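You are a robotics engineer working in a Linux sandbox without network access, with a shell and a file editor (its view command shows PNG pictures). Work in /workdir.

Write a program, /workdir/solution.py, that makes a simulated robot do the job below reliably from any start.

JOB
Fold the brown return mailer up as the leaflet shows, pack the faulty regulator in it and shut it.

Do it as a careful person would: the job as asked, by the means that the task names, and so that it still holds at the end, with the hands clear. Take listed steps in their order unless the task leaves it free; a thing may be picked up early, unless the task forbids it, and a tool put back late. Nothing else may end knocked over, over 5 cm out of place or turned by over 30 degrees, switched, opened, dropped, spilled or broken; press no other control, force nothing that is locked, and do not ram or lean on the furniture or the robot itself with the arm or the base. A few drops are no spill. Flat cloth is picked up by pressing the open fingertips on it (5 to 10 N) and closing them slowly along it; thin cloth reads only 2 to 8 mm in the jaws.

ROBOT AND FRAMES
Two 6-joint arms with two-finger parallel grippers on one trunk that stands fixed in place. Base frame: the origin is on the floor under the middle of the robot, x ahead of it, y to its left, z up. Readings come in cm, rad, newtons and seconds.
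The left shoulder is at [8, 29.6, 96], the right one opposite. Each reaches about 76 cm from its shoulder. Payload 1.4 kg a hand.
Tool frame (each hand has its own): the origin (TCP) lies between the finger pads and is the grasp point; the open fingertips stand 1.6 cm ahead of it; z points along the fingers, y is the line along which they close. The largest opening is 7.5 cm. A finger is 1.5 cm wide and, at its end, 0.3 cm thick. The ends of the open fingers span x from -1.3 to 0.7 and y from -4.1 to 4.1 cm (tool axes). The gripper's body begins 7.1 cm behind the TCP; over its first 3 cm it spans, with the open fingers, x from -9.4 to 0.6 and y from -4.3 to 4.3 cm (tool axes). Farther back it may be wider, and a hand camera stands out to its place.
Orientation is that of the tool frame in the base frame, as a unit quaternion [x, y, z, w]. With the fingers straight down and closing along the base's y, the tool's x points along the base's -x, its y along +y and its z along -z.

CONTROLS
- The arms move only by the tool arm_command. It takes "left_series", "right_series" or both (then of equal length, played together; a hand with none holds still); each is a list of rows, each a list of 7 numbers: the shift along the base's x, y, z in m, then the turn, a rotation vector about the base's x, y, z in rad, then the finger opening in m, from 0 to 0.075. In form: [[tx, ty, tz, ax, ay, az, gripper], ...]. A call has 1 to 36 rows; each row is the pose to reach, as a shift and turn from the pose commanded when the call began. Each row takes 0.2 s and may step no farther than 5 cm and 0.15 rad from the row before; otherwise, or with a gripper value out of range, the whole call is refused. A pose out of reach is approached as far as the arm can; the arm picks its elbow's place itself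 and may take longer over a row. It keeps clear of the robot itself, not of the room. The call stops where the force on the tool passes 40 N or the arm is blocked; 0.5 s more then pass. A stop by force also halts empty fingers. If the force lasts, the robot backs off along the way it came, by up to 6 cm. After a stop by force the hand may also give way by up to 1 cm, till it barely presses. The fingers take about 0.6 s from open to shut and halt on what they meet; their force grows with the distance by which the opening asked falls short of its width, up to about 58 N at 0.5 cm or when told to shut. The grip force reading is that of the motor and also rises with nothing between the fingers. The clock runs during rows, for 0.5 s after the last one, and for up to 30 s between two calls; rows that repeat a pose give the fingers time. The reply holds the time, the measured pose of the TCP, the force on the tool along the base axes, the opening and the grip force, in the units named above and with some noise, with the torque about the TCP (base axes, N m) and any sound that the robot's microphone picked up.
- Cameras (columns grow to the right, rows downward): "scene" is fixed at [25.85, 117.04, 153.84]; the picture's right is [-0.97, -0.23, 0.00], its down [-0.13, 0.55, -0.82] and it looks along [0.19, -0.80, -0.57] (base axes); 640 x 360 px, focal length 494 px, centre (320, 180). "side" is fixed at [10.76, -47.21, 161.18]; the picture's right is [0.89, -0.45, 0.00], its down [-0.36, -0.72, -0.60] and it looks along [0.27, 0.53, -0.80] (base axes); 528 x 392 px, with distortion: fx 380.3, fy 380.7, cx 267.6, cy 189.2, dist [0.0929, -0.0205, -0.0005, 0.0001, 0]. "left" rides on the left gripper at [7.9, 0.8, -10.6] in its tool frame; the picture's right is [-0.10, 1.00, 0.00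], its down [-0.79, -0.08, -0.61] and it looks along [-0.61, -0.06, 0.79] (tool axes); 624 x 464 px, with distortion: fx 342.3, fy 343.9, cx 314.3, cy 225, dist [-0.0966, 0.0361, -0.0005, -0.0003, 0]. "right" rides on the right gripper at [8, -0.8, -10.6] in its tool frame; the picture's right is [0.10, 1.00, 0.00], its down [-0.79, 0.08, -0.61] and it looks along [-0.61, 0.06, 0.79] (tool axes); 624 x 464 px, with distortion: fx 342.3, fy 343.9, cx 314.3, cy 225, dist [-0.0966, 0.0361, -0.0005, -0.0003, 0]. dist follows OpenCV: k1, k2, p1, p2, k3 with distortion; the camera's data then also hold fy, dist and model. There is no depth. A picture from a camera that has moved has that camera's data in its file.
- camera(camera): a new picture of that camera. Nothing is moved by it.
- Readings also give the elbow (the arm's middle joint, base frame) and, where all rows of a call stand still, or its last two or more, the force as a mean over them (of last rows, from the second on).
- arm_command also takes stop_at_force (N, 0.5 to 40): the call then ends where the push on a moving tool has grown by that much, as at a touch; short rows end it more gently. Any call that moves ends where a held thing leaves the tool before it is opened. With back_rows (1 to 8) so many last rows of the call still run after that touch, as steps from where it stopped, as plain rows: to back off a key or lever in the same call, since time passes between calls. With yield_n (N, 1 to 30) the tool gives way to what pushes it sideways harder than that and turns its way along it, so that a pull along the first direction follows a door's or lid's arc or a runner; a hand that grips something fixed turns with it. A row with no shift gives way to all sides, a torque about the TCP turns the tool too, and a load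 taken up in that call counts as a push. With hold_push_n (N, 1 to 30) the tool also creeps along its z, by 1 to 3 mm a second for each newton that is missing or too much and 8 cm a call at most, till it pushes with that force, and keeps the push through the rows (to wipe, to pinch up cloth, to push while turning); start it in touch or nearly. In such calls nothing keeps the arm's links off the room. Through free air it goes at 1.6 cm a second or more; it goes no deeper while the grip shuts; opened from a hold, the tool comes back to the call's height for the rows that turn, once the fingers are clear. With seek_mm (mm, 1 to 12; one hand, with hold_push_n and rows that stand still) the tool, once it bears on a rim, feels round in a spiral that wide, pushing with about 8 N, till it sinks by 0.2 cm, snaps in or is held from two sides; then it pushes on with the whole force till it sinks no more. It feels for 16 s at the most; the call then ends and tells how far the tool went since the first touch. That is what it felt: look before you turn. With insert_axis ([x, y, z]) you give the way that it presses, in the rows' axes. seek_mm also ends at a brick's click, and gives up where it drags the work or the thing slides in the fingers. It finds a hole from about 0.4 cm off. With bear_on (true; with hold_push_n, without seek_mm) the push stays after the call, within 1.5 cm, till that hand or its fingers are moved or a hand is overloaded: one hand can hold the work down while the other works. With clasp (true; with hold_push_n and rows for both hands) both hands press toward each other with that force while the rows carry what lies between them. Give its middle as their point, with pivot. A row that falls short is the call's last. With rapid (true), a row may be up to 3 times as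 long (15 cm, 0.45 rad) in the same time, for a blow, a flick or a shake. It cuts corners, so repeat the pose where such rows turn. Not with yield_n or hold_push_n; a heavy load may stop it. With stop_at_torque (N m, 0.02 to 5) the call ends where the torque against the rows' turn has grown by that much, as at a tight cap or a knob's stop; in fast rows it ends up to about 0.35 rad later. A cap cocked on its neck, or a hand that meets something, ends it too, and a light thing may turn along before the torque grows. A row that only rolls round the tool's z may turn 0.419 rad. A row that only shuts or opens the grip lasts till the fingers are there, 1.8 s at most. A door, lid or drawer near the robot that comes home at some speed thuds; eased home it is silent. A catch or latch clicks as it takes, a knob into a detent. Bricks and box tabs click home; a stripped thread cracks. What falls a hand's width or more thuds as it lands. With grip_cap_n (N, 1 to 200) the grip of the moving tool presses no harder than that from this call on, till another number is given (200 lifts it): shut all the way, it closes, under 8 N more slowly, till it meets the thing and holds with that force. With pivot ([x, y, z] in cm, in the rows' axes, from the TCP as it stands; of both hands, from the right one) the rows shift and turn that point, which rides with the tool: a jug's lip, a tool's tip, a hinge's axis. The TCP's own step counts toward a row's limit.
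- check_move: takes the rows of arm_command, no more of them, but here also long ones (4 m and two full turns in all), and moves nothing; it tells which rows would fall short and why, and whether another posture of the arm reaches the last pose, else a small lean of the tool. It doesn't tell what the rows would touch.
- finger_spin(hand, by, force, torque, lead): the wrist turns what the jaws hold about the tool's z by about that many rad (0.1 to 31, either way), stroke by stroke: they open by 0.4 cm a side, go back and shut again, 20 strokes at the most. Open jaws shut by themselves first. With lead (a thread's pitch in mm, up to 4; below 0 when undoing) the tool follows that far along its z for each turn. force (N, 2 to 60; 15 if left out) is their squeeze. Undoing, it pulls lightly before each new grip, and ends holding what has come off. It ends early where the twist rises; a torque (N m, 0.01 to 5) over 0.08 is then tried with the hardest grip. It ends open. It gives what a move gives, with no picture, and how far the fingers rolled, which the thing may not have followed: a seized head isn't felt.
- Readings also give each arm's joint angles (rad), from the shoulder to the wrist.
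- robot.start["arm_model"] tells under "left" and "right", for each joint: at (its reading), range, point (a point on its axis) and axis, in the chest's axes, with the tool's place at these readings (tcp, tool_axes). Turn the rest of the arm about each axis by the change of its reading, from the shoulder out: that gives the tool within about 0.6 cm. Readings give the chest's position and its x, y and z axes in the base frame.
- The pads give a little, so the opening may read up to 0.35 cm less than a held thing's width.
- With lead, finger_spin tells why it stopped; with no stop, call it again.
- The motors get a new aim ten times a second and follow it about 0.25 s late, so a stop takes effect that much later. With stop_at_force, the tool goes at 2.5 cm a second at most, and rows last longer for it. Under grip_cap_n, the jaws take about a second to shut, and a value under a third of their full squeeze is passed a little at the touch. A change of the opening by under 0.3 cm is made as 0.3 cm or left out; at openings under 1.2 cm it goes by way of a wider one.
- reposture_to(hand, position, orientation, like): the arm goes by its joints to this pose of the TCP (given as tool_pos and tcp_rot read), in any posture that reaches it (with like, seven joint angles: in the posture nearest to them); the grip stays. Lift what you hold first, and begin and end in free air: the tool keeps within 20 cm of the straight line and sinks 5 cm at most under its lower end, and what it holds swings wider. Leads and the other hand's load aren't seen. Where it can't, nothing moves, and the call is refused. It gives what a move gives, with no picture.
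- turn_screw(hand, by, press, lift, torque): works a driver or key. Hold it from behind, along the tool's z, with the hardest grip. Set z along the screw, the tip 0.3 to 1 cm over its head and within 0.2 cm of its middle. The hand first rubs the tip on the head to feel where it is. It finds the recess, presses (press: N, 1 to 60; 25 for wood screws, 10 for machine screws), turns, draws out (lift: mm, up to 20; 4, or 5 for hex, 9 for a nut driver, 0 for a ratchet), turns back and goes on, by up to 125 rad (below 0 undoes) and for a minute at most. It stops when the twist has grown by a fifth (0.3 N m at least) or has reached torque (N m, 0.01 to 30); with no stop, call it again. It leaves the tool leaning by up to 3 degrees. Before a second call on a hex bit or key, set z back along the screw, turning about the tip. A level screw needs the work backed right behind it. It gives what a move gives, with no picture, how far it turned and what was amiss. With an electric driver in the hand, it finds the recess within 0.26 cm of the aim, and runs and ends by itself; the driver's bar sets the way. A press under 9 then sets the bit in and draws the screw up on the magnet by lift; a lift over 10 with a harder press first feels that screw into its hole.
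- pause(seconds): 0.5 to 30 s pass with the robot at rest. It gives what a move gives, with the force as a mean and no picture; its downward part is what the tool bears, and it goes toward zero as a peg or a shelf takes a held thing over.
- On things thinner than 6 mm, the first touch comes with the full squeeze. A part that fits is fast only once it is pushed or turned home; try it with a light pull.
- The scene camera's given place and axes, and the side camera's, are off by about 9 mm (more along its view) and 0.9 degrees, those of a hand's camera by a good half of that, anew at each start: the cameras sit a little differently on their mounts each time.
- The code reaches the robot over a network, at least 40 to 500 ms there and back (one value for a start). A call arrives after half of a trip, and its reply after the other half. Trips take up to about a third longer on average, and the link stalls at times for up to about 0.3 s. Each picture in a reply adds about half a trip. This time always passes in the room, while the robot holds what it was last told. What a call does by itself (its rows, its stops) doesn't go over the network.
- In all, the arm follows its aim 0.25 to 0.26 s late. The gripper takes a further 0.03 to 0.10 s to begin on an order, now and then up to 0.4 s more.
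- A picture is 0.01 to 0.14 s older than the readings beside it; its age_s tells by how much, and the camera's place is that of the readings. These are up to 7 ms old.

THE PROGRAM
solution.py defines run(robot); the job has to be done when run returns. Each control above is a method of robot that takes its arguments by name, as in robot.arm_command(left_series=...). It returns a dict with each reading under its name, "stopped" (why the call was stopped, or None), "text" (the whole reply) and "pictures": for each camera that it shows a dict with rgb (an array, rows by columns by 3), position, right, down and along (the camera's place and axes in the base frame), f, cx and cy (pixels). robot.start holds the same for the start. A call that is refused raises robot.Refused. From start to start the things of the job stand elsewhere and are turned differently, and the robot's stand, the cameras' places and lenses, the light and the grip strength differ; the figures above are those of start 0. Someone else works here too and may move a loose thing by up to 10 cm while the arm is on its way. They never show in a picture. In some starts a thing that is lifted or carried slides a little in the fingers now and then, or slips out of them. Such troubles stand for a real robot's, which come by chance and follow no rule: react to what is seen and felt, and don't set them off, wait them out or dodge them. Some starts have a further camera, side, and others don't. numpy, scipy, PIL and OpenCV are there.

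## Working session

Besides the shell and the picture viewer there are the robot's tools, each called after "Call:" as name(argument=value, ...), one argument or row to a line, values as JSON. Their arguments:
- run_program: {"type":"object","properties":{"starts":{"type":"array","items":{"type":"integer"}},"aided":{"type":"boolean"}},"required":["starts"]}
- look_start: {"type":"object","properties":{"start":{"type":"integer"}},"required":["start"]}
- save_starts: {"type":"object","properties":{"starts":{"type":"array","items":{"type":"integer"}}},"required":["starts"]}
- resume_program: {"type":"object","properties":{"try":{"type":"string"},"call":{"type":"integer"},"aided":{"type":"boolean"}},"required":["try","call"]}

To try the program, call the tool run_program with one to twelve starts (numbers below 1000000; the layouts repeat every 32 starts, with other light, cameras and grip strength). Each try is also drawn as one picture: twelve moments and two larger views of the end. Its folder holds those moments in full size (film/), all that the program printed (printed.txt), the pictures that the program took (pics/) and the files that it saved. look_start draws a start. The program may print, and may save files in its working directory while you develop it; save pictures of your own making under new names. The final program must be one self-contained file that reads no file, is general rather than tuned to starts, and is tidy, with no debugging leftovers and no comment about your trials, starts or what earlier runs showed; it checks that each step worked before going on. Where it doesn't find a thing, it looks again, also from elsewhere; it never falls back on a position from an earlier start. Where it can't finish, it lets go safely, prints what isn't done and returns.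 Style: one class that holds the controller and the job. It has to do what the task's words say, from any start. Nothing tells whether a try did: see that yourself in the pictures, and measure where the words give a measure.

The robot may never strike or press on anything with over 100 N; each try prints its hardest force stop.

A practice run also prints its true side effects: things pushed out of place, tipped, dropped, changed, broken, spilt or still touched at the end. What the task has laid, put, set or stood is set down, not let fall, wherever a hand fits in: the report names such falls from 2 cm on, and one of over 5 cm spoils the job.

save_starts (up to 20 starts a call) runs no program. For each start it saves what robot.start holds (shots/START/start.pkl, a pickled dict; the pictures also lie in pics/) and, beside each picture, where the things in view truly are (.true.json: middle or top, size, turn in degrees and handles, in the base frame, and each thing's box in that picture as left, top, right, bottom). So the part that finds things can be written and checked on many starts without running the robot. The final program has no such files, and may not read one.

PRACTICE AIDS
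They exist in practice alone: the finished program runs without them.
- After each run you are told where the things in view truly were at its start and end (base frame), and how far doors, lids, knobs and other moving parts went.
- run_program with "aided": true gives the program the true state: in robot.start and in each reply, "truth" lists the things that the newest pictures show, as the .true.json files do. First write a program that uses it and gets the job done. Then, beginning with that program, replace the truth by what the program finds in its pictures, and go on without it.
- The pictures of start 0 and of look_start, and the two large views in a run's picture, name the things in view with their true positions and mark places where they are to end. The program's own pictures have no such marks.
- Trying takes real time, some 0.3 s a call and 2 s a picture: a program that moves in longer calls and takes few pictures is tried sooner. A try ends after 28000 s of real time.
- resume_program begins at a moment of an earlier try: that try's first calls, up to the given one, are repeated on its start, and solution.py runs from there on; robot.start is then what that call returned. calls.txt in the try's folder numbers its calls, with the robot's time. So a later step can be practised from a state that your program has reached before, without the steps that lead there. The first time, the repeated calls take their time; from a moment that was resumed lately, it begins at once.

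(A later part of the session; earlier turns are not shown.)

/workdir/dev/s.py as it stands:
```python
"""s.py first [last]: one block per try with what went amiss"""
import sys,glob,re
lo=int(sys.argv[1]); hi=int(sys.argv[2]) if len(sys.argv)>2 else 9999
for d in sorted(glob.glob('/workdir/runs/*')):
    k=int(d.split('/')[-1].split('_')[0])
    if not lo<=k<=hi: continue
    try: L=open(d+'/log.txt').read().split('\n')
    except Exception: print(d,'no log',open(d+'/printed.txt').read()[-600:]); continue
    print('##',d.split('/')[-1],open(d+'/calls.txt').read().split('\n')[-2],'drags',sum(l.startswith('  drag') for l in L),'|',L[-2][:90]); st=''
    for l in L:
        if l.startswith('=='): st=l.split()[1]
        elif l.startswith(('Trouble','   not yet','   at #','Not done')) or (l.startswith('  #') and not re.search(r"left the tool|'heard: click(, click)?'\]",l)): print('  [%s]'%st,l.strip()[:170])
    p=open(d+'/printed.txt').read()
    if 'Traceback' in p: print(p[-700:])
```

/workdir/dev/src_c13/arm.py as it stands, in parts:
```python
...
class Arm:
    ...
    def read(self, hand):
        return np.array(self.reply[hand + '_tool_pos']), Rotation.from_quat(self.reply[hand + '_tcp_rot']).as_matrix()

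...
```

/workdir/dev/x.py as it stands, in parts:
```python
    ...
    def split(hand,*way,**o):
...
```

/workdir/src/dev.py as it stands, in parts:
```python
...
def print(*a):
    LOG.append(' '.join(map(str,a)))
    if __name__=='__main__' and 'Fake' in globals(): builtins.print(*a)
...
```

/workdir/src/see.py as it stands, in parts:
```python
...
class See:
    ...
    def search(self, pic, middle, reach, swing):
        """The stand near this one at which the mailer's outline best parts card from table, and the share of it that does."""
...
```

Call:
run_program(
  starts=[89,91,92,93,94,95],
  aided=true,
)

```text
start 89: the program ran to its end; ended at 1147 s after 408 calls; force stops 0; side effects: none; picture: runs/103_start89/film.png
truly, at the start (base frame, cm): brown return mailer middle [48.5, 21.3, 74.1], turned -103.0 degrees; faulty regulator middle [56.1, -15.0, 76.0], turned 99.0 degrees; brown return mailer inside top [48.9, 21.2, 74.3], turned -103.0 degrees; brown return mailer front wall middle [40.5, 23.2, 74.1], turned to 0.0 degrees (shut 90.0, open 0.0); brown return mailer left front ear middle [43.2, 34.4, 74.1], turned to -0.0 degrees (shut 90.0, open 0.0); brown return mailer right front ear middle [37.9, 12.0, 74.1], turned to -0.0 degrees (shut 90.0, open 0.0); brown return mailer left outer wall middle [51.3, 33.0, 74.1], turned to -0.0 degrees (shut 90.0, open 0.0); brown return mailer left wall top middle [51.9, 35.9, 74.1], turned to 0.0 degrees (shut 90.0, open 0.0); brown return mailer right outer wall middle [45.8, 9.7, 74.1], turned to -0.0 degrees (shut 90.0, open 0.0); brown return mailer left inner wall middle [52.6, 38.8, 74.1], turned to 0.0 degrees (shut 90.0, open 0.0); brown return mailer right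 wall top middle [45.1, 6.7, 74.1], turned to 0.0 degrees (shut 90.0, open 0.0); brown return mailer back wall middle [56.6, 19.4, 74.1], turned to -0.0 degrees (shut 90.0, open 0.0); brown return mailer right inner wall middle [44.4, 3.9, 74.1], turned to 0.0 degrees (shut 90.0, open 0.0); brown return mailer left back ear middle [59.1, 30.6, 74.1], turned to 0.0 degrees (shut 90.0, open 0.0); brown return mailer right back ear middle [53.8, 8.3, 74.1], turned to 0.0 degrees (shut 90.0, open 0.0); brown return mailer lid middle [64.5, 17.6, 74.1], turned to -0.0 degrees (shut 90.0, open 0.0)
truly, at the end (base frame, cm): brown return mailer middle [42.2, 10.9, 74.1], turned -87.0 degrees; brown return mailer inside top [42.6, 10.9, 74.3], turned -87.0 degrees; brown return mailer left wall top middle [41.7, 19.9, 79.4], turned to 92.4 degrees (shut 90.0, open 0.0); brown return mailer left front ear middle [38.5, 19.7, 76.7], turned to 89.5 degrees (shut 90.0, open 0.0); brown return mailer left outer wall middle [41.7, 20.2, 76.8], turned to 89.5 degrees (shut 90.0, open 0.0); brown return mailer left inner wall middle [41.7, 19.5, 76.8], turned to 86.8 degrees (shut 90.0, open 0.0); brown return mailer left lid wing middle [41.8, 18.9, 77.3], turned to 94.0 degrees (shut 90.0, open 0.0); brown return mailer left back ear middle [44.8, 20.1, 76.6], turned to 89.5 degrees (shut 90.0, open 0.0); brown return mailer front wall middle [36.5, 10.6, 76.8], turned to 89.1 degrees (shut 90.0, open 0.0); brown return mailer lid middle [42.2, 10.9, 79.2], turned to 91.1 degrees (shut 90.0, open 0.0); brown return mailer tuck flap middle [36.8, 10.6, 76.7], turned to 88.5 degrees (shut 90.0, open 0.0); regulator tray middle [56.2, -15.4, 74.7], turned 99.0 degrees; brown return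 mailer back wall middle [47.8, 11.2, 76.8], turned to 91.3 degrees (shut 90.0, open 0.0)
truly, parts that move: brown return mailer front wall turns from 90 (shut) to 0 (open) degrees: 0 at the start, 0 to 97 on the way, 89.1 at the end; brown return mailer left front ear turns from 90 (shut) to 0 (open) degrees: -0 at the start, -0 to 166.6 on the way, 89.5 at the end; brown return mailer right front ear turns from 90 (shut) to 0 (open) degrees: -0 at the start, -0 to 155.7 on the way, 89.5 at the end; brown return mailer left outer wall turns from 90 (shut) to 0 (open) degrees: -0 at the start, -0.1 to 90.5 on the way, 89.5 at the end; brown return mailer left wall top turns from 90 (shut) to 0 (open) degrees: 0 at the start, 0 to 99 on the way, 92.4 at the end; brown return mailer right outer wall turns from 90 (shut) to 0 (open) degrees: -0 at the start, -0 to 90.5 on the way, 89.5 at the end; brown return mailer left inner wall turns from 90 (shut) to 0 (open) degrees: 0 at the start, 0 to 101.1 on the way, 86.8 at the end; brown return mailer right wall top turns from 90 (shut) to 0 (open) degrees: 0 at the start, -0.2 to 98.9 on the way, 93.1 at the end
20 408 The regulator is packed and the mailer is shut.

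start 91: the program ran to its end; ended at 1075 s after 405 calls; force stops 0; side effects: none; picture: runs/103_start91/film.png
truly, at the start (base frame, cm): brown return mailer middle [46.3, 26.2, 74.1], turned -112.0 degrees; faulty regulator middle [52.9, -12.2, 76.0], turned -161.0 degrees; brown return mailer inside top [46.6, 26.0, 74.3], turned -112.0 degrees; brown return mailer front wall middle [38.6, 29.2, 74.1], turned to 0.0 degrees (shut 90.0, open 0.0); brown return mailer left front ear middle [42.9, 39.9, 74.1], turned to -0.0 degrees (shut 90.0, open 0.0); brown return mailer right front ear middle [34.5, 18.5, 74.1], turned to -0.0 degrees (shut 90.0, open 0.0); brown return mailer left outer wall middle [50.7, 37.3, 74.1], turned to -0.0 degrees (shut 90.0, open 0.0); brown return mailer right outer wall middle [41.9, 15.0, 74.1], turned to -0.0 degrees (shut 90.0, open 0.0); brown return mailer left wall top middle [51.8, 40.1, 74.1], turned to 0.0 degrees (shut 90.0, open 0.0); brown return mailer right wall top middle [40.8, 12.3, 74.1], turned to 0.0 degrees (shut 90.0, open 0.0); brown return mailer back wall middle [54.0, 23.1, 74.1], turned to -0.0 degrees (shut 90.0, open 0.0); brown return mailer left inner wall middle [52.9, 42.8, 74.1], turned to 0.0 degrees (shut 90.0, open 0.0); brown return mailer right inner wall middle [39.7, 9.5, 74.1], turned to 0.0 degrees (shut 90.0, open 0.0); brown return mailer left back ear middle [58.1, 33.8, 74.1], turned to 0.0 degrees (shut 90.0, open 0.0); brown return mailer right back ear middle [49.6, 12.5, 74.1], turned to 0.0 degrees (shut 90.0, open 0.0); brown return mailer lid middle [61.6, 20.1, 74.1], turned to -0.0 degrees (shut 90.0, open 0.0)
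truly, at the end (base frame, cm): brown return mailer middle [41.1, 11.2, 74.1], turned -86.0 degrees; faulty regulator middle [41.7, 10.8, 75.9], turned -86.0 degrees; brown return mailer inside top [41.5, 11.2, 74.3], turned -86.0 degrees; brown return mailer left wall top middle [40.5, 20.2, 79.4], turned to 92.2 degrees (shut 90.0, open 0.0); brown return mailer left front ear middle [37.3, 20.0, 76.7], turned to 89.5 degrees (shut 90.0, open 0.0); brown return mailer left outer wall middle [40.5, 20.5, 76.8], turned to 89.5 degrees (shut 90.0, open 0.0); brown return mailer left inner wall middle [40.6, 19.8, 76.8], turned to 87.0 degrees (shut 90.0, open 0.0); brown return mailer left lid wing middle [40.6, 19.3, 77.3], turned to 93.4 degrees (shut 90.0, open 0.0); brown return mailer left back ear middle [43.6, 20.4, 76.6], turned to 89.5 degrees (shut 90.0, open 0.0); brown return mailer lid middle [41.2, 11.2, 79.2], turned to 91.0 degrees (shut 90.0, open 0.0); brown return mailer front wall middle [35.5, 10.8, 76.8], turned to 89.1 degrees (shut 90.0, open 0.0); brown return mailer tuck flap middle [35.8, 10.9, 76.7], turned to 88.5 degrees (shut 90.0, open 0.0); regulator tray middle [53.3, -12.1, 74.7], turned -161.0 degrees; brown return mailer back wall middle [46.7, 11.6, 76.8], turned to 91.4 degrees (shut 90.0, open 0.0)
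truly, parts that move: brown return mailer front wall turns from 90 (shut) to 0 (open) degrees: 0 at the start, 0 to 95.1 on the way, 89.1 at the end; brown return mailer left front ear turns from 90 (shut) to 0 (open) degrees: -0 at the start, -0 to 167.3 on the way, 89.5 at the end; brown return mailer right front ear turns from 90 (shut) to 0 (open) degrees: -0 at the start, -0 to 154.4 on the way, 89.5 at the end; brown return mailer left outer wall turns from 90 (shut) to 0 (open) degrees: -0 at the start, -0 to 90.5 on the way, 89.5 at the end; brown return mailer right outer wall turns from 90 (shut) to 0 (open) degrees: -0 at the start, -0 to 90.3 on the way, 89.5 at the end; brown return mailer left wall top turns from 90 (shut) to 0 (open) degrees: 0 at the start, 0 to 99 on the way, 92.2 at the end; brown return mailer right wall top turns from 90 (shut) to 0 (open) degrees: 0 at the start, -0.1 to 98.9 on the way, 92.5 at the end; brown return mailer back wall turns from 90 (shut) to 0 (open) degrees: -0 at the start, -0 to 153.2 on the way, 91.4 at the end
20 405 The regulator is packed and the mailer is shut.

start 92: the program ran to its end; ended at 1082 s after 405 calls; force stops 0; side effects: none; picture: runs/103_start92/film.png
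truly, at the start (base frame, cm): brown return mailer middle [39.4, 5.6, 74.1], turned -80.0 degrees; faulty regulator middle [51.8, -25.6, 76.0], turned 40.0 degrees; brown return mailer inside top [39.7, 5.7, 74.3], turned -80.0 degrees; brown return mailer front wall middle [31.2, 4.2, 74.1], turned to 0.0 degrees (shut 90.0, open 0.0); brown return mailer left front ear middle [29.4, 15.5, 74.1], turned to -0.0 degrees (shut 90.0, open 0.0); brown return mailer left outer wall middle [37.3, 17.4, 74.1], turned to -0.0 degrees (shut 90.0, open 0.0); brown return mailer left wall top middle [36.8, 20.4, 74.1], turned to 0.0 degrees (shut 90.0, open 0.0); brown return mailer right front ear middle [33.2, -7.1, 74.1], turned to -0.0 degrees (shut 90.0, open 0.0); brown return mailer back wall middle [47.5, 7.0, 74.1], turned to -0.0 degrees (shut 90.0, open 0.0); brown return mailer left inner wall middle [36.3, 23.2, 74.1], turned to 0.0 degrees (shut 90.0, open 0.0); brown return mailer left back ear middle [45.5, 18.3, 74.1], turned to 0.0 degrees (shut 90.0, open 0.0); brown return mailer right outer wall middle [41.4, -6.2, 74.1], turned to -0.0 degrees (shut 90.0, open 0.0); brown return mailer right wall top middle [41.9, -9.2, 74.1], turned to 0.0 degrees (shut 90.0, open 0.0); brown return mailer right back ear middle [49.3, -4.3, 74.1], turned to 0.0 degrees (shut 90.0, open 0.0); brown return mailer right inner wall middle [42.4, -12.1, 74.1], turned to 0.0 degrees (shut 90.0, open 0.0); brown return mailer lid middle [55.6, 8.4, 74.1], turned to -0.0 degrees (shut 90.0, open 0.0)
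truly, at the end (base frame, cm): brown return mailer middle [41.0, 12.1, 74.1], turned -86.0 degrees; brown return mailer inside top [41.4, 12.1, 74.3], turned -86.0 degrees; brown return mailer left wall top middle [40.3, 21.1, 79.4], turned to 92.2 degrees (shut 90.0, open 0.0); regulator tray middle [51.5, -25.9, 74.7], turned 40.0 degrees; brown return mailer left front ear middle [37.1, 20.9, 76.7], turned to 89.5 degrees (shut 90.0, open 0.0); brown return mailer left outer wall middle [40.3, 21.4, 76.8], turned to 89.5 degrees (shut 90.0, open 0.0); brown return mailer left inner wall middle [40.3, 20.7, 76.8], turned to 87.0 degrees (shut 90.0, open 0.0); brown return mailer left lid wing middle [40.4, 20.2, 77.3], turned to 93.4 degrees (shut 90.0, open 0.0); brown return mailer left back ear middle [43.4, 21.3, 76.6], turned to 89.5 degrees (shut 90.0, open 0.0); brown return mailer lid middle [41.0, 12.1, 79.2], turned to 91.1 degrees (shut 90.0, open 0.0); brown return mailer front wall middle [35.3, 11.7, 76.8], turned to 89.1 degrees (shut 90.0, open 0.0); brown return mailer tuck flap middle [35.6, 11.7, 76.7], turned to 88.5 degrees (shut 90.0, open 0.0); brown return mailer back wall middle [46.6, 12.5, 76.8], turned to 91.3 degrees (shut 90.0, open 0.0)
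truly, parts that move: brown return mailer front wall turns from 90 (shut) to 0 (open) degrees: 0 at the start, 0 to 91.4 on the way, 89.1 at the end; brown return mailer left front ear turns from 90 (shut) to 0 (open) degrees: -0 at the start, -0 to 166.9 on the way, 89.5 at the end; brown return mailer left outer wall turns from 90 (shut) to 0 (open) degrees: -0 at the start, -0 to 90.5 on the way, 89.5 at the end; brown return mailer left wall top turns from 90 (shut) to 0 (open) degrees: 0 at the start, 0 to 98.8 on the way, 92.2 at the end; brown return mailer right front ear turns from 90 (shut) to 0 (open) degrees: -0 at the start, -0 to 155.3 on the way, 89.5 at the end; brown return mailer back wall turns from 90 (shut) to 0 (open) degrees: -0 at the start, -0 to 152.3 on the way, 91.3 at the end; brown return mailer left inner wall turns from 90 (shut) to 0 (open) degrees: 0 at the start, 0 to 110.8 on the way, 87 at the end; brown return mailer left back ear turns from 90 (shut) to 0 (open) degrees: 0 at the start, -50.8 to 150 on the way, 89.5 at the end
20 405 The regulator is packed and the mailer is shut.

start 93: the program ran to its end; ended at 1152 s after 408 calls; force stops 0; side effects: none; picture: runs/103_start93/film.png
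truly, at the start (base frame, cm): brown return mailer middle [39.6, 9.9, 74.1], turned -59.0 degrees; faulty regulator middle [42.8, -28.1, 76.0], turned -89.0 degrees; brown return mailer inside top [39.9, 10.1, 74.3], turned -59.0 degrees; brown return mailer left back ear middle [40.6, 23.9, 74.1], turned to 0.0 degrees (shut 90.0, open 0.0); brown return mailer left outer wall middle [33.4, 20.1, 74.1], turned to -0.0 degrees (shut 90.0, open 0.0); brown return mailer left wall top middle [31.8, 22.7, 74.1], turned to 0.0 degrees (shut 90.0, open 0.0); brown return mailer left inner wall middle [30.3, 25.2, 74.1], turned to 0.0 degrees (shut 90.0, open 0.0); brown return mailer back wall middle [46.7, 14.2, 74.1], turned to -0.0 degrees (shut 90.0, open 0.0); brown return mailer left lid wing middle [48.5, 27.1, 74.1], turned to 0.0 degrees (shut 90.0, open 0.0); brown return mailer left front ear middle [26.6, 15.4, 74.1], turned to -0.0 degrees (shut 90.0, open 0.0); brown return mailer lid middle [53.6, 18.4, 74.1], turned to -0.0 degrees (shut 90.0, open 0.0); brown return mailer front wall middle [32.5, 5.6, 74.1], turned to 0.0 degrees (shut 90.0, open 0.0); brown return mailer right front ear middle [38.5, -4.2, 74.1], turned to -0.0 degrees (shut 90.0, open 0.0); brown return mailer right back ear middle [52.5, 4.3, 74.1], turned to 0.0 degrees (shut 90.0, open 0.0); brown return mailer tuck flap middle [60.3, 22.4, 74.1], turned to -0.0 degrees (shut 90.0, open 0.0); brown return mailer right outer wall middle [45.8, -0.4, 74.1], turned to -0.0 degrees (shut 90.0, open 0.0)
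truly, at the end (base frame, cm): brown return mailer middle [41.5, 9.7, 74.1], turned -89.0 degrees; faulty regulator middle [42.2, 8.7, 75.9], turned -92.0 degrees; brown return mailer inside top [41.9, 9.7, 74.3], turned -89.0 degrees; regulator tray middle [42.8, -27.7, 74.7], turned -89.0 degrees; brown return mailer left wall top middle [41.4, 18.7, 79.4], turned to 91.9 degrees (shut 90.0, open 0.0); brown return mailer left front ear middle [38.2, 18.7, 76.7], turned to 89.5 degrees (shut 90.0, open 0.0); brown return mailer left outer wall middle [41.4, 19.1, 76.8], turned to 89.5 degrees (shut 90.0, open 0.0); brown return mailer left inner wall middle [41.4, 18.3, 76.8], turned to 87.3 degrees (shut 90.0, open 0.0); brown return mailer left lid wing middle [41.4, 17.9, 77.3], turned to 91.1 degrees (shut 90.0, open 0.0); brown return mailer left back ear middle [44.5, 18.8, 76.6], turned to 89.5 degrees (shut 90.0, open 0.0); brown return mailer front wall middle [35.8, 9.6, 76.8], turned to 89.1 degrees (shut 90.0, open 0.0); brown return mailer tuck flap middle [36.1, 9.6, 76.7], turned to 88.5 degrees (shut 90.0, open 0.0); brown return mailer lid middle [41.5, 9.7, 79.2], turned to 91.0 degrees (shut 90.0, open 0.0)
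truly, parts that move: brown return mailer left back ear turns from 90 (shut) to 0 (open) degrees: 0 at the start, -56.6 to 145.6 on the way, 89.5 at the end; brown return mailer left outer wall turns from 90 (shut) to 0 (open) degrees: -0 at the start, -0 to 90.5 on the way, 89.5 at the end; brown return mailer left wall top turns from 90 (shut) to 0 (open) degrees: 0 at the start, 0 to 98.2 on the way, 91.9 at the end; brown return mailer left inner wall turns from 90 (shut) to 0 (open) degrees: 0 at the start, 0 to 110.9 on the way, 87.3 at the end; brown return mailer back wall turns from 90 (shut) to 0 (open) degrees: -0 at the start, -0.1 to 154 on the way, 91.4 at the end; brown return mailer left lid wing turns from 90 (shut) to 0 (open) degrees: 0 at the start, 0 to 154 on the way, 91.1 at the end; brown return mailer left front ear turns from 90 (shut) to 0 (open) degrees: -0 at the start, -0 to 164.9 on the way, 89.5 at the end; brown return mailer lid turns from 90 (shut) to 0 (open) degrees: -0 at the start, -11.8 to 91 on the way, 91 at the end
20 408 The regulator is packed and the mailer is shut.

start 94: the program ran to its end; ended at 1200 s after 415 calls; force stops 0; side effects: none; picture: runs/103_start94/film.png
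truly, at the start (base frame, cm): brown return mailer middle [49.3, 27.9, 74.1], turned -58.0 degrees; faulty regulator middle [56.7, -11.7, 76.0], turned -88.0 degrees; brown return mailer inside top [49.6, 28.1, 74.3], turned -58.0 degrees; brown return mailer left front ear middle [36.3, 33.3, 74.1], turned to -0.0 degrees (shut 90.0, open 0.0); brown return mailer front wall middle [42.2, 23.5, 74.1], turned to 0.0 degrees (shut 90.0, open 0.0); brown return mailer left outer wall middle [42.9, 38.1, 74.1], turned to -0.0 degrees (shut 90.0, open 0.0); brown return mailer left wall top middle [41.4, 40.6, 74.1], turned to 0.0 degrees (shut 90.0, open 0.0); brown return mailer right front ear middle [48.4, 13.8, 74.1], turned to -0.0 degrees (shut 90.0, open 0.0); brown return mailer left inner wall middle [39.8, 43.1, 74.1], turned to 0.0 degrees (shut 90.0, open 0.0); brown return mailer right outer wall middle [55.6, 17.7, 74.1], turned to -0.0 degrees (shut 90.0, open 0.0); brown return mailer left back ear middle [50.2, 41.9, 74.1], turned to 0.0 degrees (shut 90.0, open 0.0); brown return mailer back wall middle [56.3, 32.3, 74.1], turned to -0.0 degrees (shut 90.0, open 0.0); brown return mailer right wall top middle [57.2, 15.1, 74.1], turned to 0.0 degrees (shut 90.0, open 0.0); brown return mailer right inner wall middle [58.7, 12.7, 74.1], turned to 0.0 degrees (shut 90.0, open 0.0); brown return mailer right back ear middle [62.2, 22.5, 74.1], turned to 0.0 degrees (shut 90.0, open 0.0); brown return mailer left lid wing middle [58.0, 45.2, 74.1], turned to 0.0 degrees (shut 90.0, open 0.0)
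truly, at the end (base frame, cm): brown return mailer middle [40.4, 11.9, 74.1], turned -87.0 degrees; faulty regulator middle [41.0, 11.2, 75.9], turned -87.0 degrees; brown return mailer inside top [40.8, 11.9, 74.3], turned -87.0 degrees; brown return mailer left wall top middle [40.0, 20.9, 79.4], turned to 91.9 degrees (shut 90.0, open 0.0); brown return mailer left front ear middle [36.8, 20.7, 76.7], turned to 89.5 degrees (shut 90.0, open 0.0); brown return mailer left outer wall middle [40.0, 21.2, 76.8], turned to 89.5 degrees (shut 90.0, open 0.0); brown return mailer left inner wall middle [40.0, 20.5, 76.8], turned to 87.4 degrees (shut 90.0, open 0.0); brown return mailer left lid wing middle [40.0, 20.0, 77.3], turned to 90.7 degrees (shut 90.0, open 0.0); brown return mailer left back ear middle [43.1, 21.0, 76.6], turned to 89.5 degrees (shut 90.0, open 0.0); brown return mailer lid middle [40.4, 11.9, 79.2], turned to 91.0 degrees (shut 90.0, open 0.0); brown return mailer front wall middle [34.7, 11.6, 76.8], turned to 89.1 degrees (shut 90.0, open 0.0); brown return mailer tuck flap middle [35.0, 11.6, 76.7], turned to 88.5 degrees (shut 90.0, open 0.0); brown return mailer back wall middle [45.9, 12.1, 76.8], turned to 91.4 degrees (shut 90.0, open 0.0)
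truly, parts that move: brown return mailer left front ear turns from 90 (shut) to 0 (open) degrees: -0 at the start, -0 to 166.1 on the way, 89.5 at the end; brown return mailer front wall turns from 90 (shut) to 0 (open) degrees: 0 at the start, 0 to 91.4 on the way, 89.1 at the end; brown return mailer left outer wall turns from 90 (shut) to 0 (open) degrees: -0 at the start, -0.1 to 90.5 on the way, 89.5 at the end; brown return mailer left wall top turns from 90 (shut) to 0 (open) degrees: 0 at the start, 0 to 98.7 on the way, 91.9 at the end; brown return mailer right front ear turns from 90 (shut) to 0 (open) degrees: -0 at the start, -0 to 155.9 on the way, 89.5 at the end; brown return mailer left inner wall turns from 90 (shut) to 0 (open) degrees: 0 at the start, 0 to 110.7 on the way, 87.4 at the end; brown return mailer right outer wall turns from 90 (shut) to 0 (open) degrees: -0 at the start, -0 to 89.9 on the way, 89.5 at the end; brown return mailer left back ear turns from 90 (shut) to 0 (open) degrees: 0 at the start, -58.1 to 149.9 on the way, 89.5 at the end
20 415 The regulator is packed and the mailer is shut.

start 95: the program ran to its end; ended at 1160 s after 435 calls; force stops 0; side effects: none; picture: runs/103_start95/film.png
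truly, at the start (base frame, cm): brown return mailer middle [46.9, 12.7, 74.1], turned -75.0 degrees; faulty regulator middle [40.1, -25.2, 76.0], turned 173.0 degrees; brown return mailer inside top [47.3, 12.8, 74.3], turned -75.0 degrees; brown return mailer left front ear middle [36.0, 21.6, 74.1], turned to -0.0 degrees (shut 90.0, open 0.0); brown return mailer front wall middle [39.0, 10.5, 74.1], turned to 0.0 degrees (shut 90.0, open 0.0); brown return mailer left outer wall middle [43.7, 24.3, 74.1], turned to -0.0 degrees (shut 90.0, open 0.0); brown return mailer left wall top middle [42.9, 27.2, 74.1], turned to 0.0 degrees (shut 90.0, open 0.0); brown return mailer left inner wall middle [42.2, 30.0, 74.1], turned to 0.0 degrees (shut 90.0, open 0.0); brown return mailer left back ear middle [51.8, 26.0, 74.1], turned to 0.0 degrees (shut 90.0, open 0.0); brown return mailer back wall middle [55.0, 14.9, 74.1], turned to -0.0 degrees (shut 90.0, open 0.0); brown return mailer right front ear middle [42.1, -0.5, 74.1], turned to -0.0 degrees (shut 90.0, open 0.0); brown return mailer right outer wall middle [50.1, 1.2, 74.1], turned to -0.0 degrees (shut 90.0, open 0.0); regulator tray middle [40.5, -25.3, 74.7], turned 173.0 degrees; brown return mailer right wall top middle [50.9, -1.7, 74.1], turned to 0.0 degrees (shut 90.0, open 0.0); brown return mailer left lid wing middle [60.2, 26.9, 74.1], turned to 0.0 degrees (shut 90.0, open 0.0); brown return mailer right inner wall middle [51.7, -4.5, 74.1], turned to 0.0 degrees (shut 90.0, open 0.0)
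truly, at the end (base frame, cm): brown return mailer middle [42.9, 12.6, 74.1], turned -85.0 degrees; faulty regulator middle [43.5, 11.6, 75.9], turned -83.0 degrees; brown return mailer inside top [43.3, 12.6, 74.3], turned -85.0 degrees; regulator tray middle [40.5, -25.3, 74.7], turned 173.0 degrees; brown return mailer left wall top middle [42.0, 21.6, 79.4], turned to 92.0 degrees (shut 90.0, open 0.0); brown return mailer left front ear middle [38.8, 21.3, 76.7], turned to 89.5 degrees (shut 90.0, open 0.0); brown return mailer left outer wall middle [42.0, 21.9, 76.8], turned to 89.5 degrees (shut 90.0, open 0.0); brown return mailer left inner wall middle [42.0, 21.2, 76.8], turned to 87.2 degrees (shut 90.0, open 0.0); brown return mailer left lid wing middle [42.1, 20.7, 77.3], turned to 92.6 degrees (shut 90.0, open 0.0); brown return mailer left back ear middle [45.1, 21.9, 76.6], turned to 89.5 degrees (shut 90.0, open 0.0); brown return mailer lid middle [42.9, 12.6, 79.2], turned to 91.0 degrees (shut 90.0, open 0.0); brown return mailer front wall middle [37.2, 12.1, 76.8], turned to 89.1 degrees (shut 90.0, open 0.0); brown return mailer tuck flap middle [37.5, 12.1, 76.7], turned to 88.5 degrees (shut 90.0, open 0.0); brown return mailer back wall middle [48.4, 13.1, 76.8], turned to 91.4 degrees (shut 90.0, open 0.0)
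truly, parts that move: brown return mailer left front ear turns from 90 (shut) to 0 (open) degrees: -0 at the start, -0 to 165.1 on the way, 89.5 at the end; brown return mailer front wall turns from 90 (shut) to 0 (open) degrees: 0 at the start, 0 to 96.3 on the way, 89.1 at the end; brown return mailer left outer wall turns from 90 (shut) to 0 (open) degrees: -0 at the start, -0 to 90.5 on the way, 89.5 at the end; brown return mailer left wall top turns from 90 (shut) to 0 (open) degrees: 0 at the start, 0 to 98.9 on the way, 92 at the end; brown return mailer left inner wall turns from 90 (shut) to 0 (open) degrees: 0 at the start, 0 to 111.1 on the way, 87.2 at the end; brown return mailer left back ear turns from 90 (shut) to 0 (open) degrees: 0 at the start, -54.2 to 144 on the way, 89.5 at the end; brown return mailer back wall turns from 90 (shut) to 0 (open) degrees: -0 at the start, -0 to 153.3 on the way, 91.4 at the end; brown return mailer right front ear turns from 90 (shut) to 0 (open) degrees: -0 at the start, -0 to 152.3 on the way, 89.5 at the end
20 435 The regulator is packed and the mailer is shut.
```

```bash
cd /workdir && python3 dev/s.py 103
```

```text
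## 103_start89 408 1146.6 s arm_command drags 4 | The regulator is packed and the mailer is shut.
## 103_start91 405 1075.0 s arm_command drags 4 | The regulator is packed and the mailer is shut.
## 103_start92 405 1081.9 s arm_command drags 4 | The regulator is packed and the mailer is shut.
## 103_start93 408 1152.4 s arm_command drags 4 | The regulator is packed and the mailer is shut.
## 103_start94 415 1199.7 s arm_command drags 5 | The regulator is packed and the mailer is shut.
## 103_start95 435 1160.3 s arm_command drags 5 | The regulator is packed and the mailer is shut.
  [4] not yet folding the crease "tuck" [5]
```

```bash
cd /workdir
cat > dev/near.py <<'E'
"""near.py first: looks with weak support or a crease far off the truth"""
import sys,glob,re
lo=int(sys.argv[1])
for d in sorted(glob.glob('/workdir/runs/*')):
    k=int(d.split('/')[-1].split('_')[0])
    if k<lo: continue
    try: L=open(d+'/log.txt').read().split('\n')
    except Exception: continue
    st=''; out=[]; had=set()
    for l in L:
        if l.startswith('=='): st=l.split()[1]
        m=re.search(r'(\d+)/(\d+) (\d+)%(\d+) s(\d+)',l)
        if not m: continue
        r,w,sh,n,s=map(int,m.groups()); why=[]
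        for name,t,e in re.findall(r'(\w+)!\((-?\d+)\)=(-?\d+)',l):
            if abs(int(t)-int(e))>12 and name not in had: why.append('%s %s/%s'%(name,t,e)); had.add(name)
        if sh<58: why.append('share %d of %d'%(sh,n))
        if w>40+.35*r: why.append('%d/%d'%(r,w))
        if s>45 and int(st or 0)>3: why.append('s%d'%s)
        if why: out.append('[%s]%s %s'%(st,l.split()[0],','.join(why)))
    print(d.split('/')[-1],'; '.join(out))
E
python3 dev/near.py 100
```

```text
100_start78 
101_start79 
101_start80 
101_start81 
101_start82 
101_start83 
101_start84 [13]#285 innerL 99/69
102_start85 
102_start86 
102_start87 
102_start88 
102_start89 [9]#192 backearR 92/1; [9]#195 728/680; [9]#204 681/703; [9]#213 683/683
102_start90 
103_start89 
103_start91 
103_start92 
103_start93 [7]#166 front 50/64,share 44 of 191; [8]#170 share 45 of 187; [12]#254 603/338
103_start94 [7]#174 front 43/56,share 57 of 182; [8]#178 share 57 of 192; [8]#184 s50
103_start95 
```

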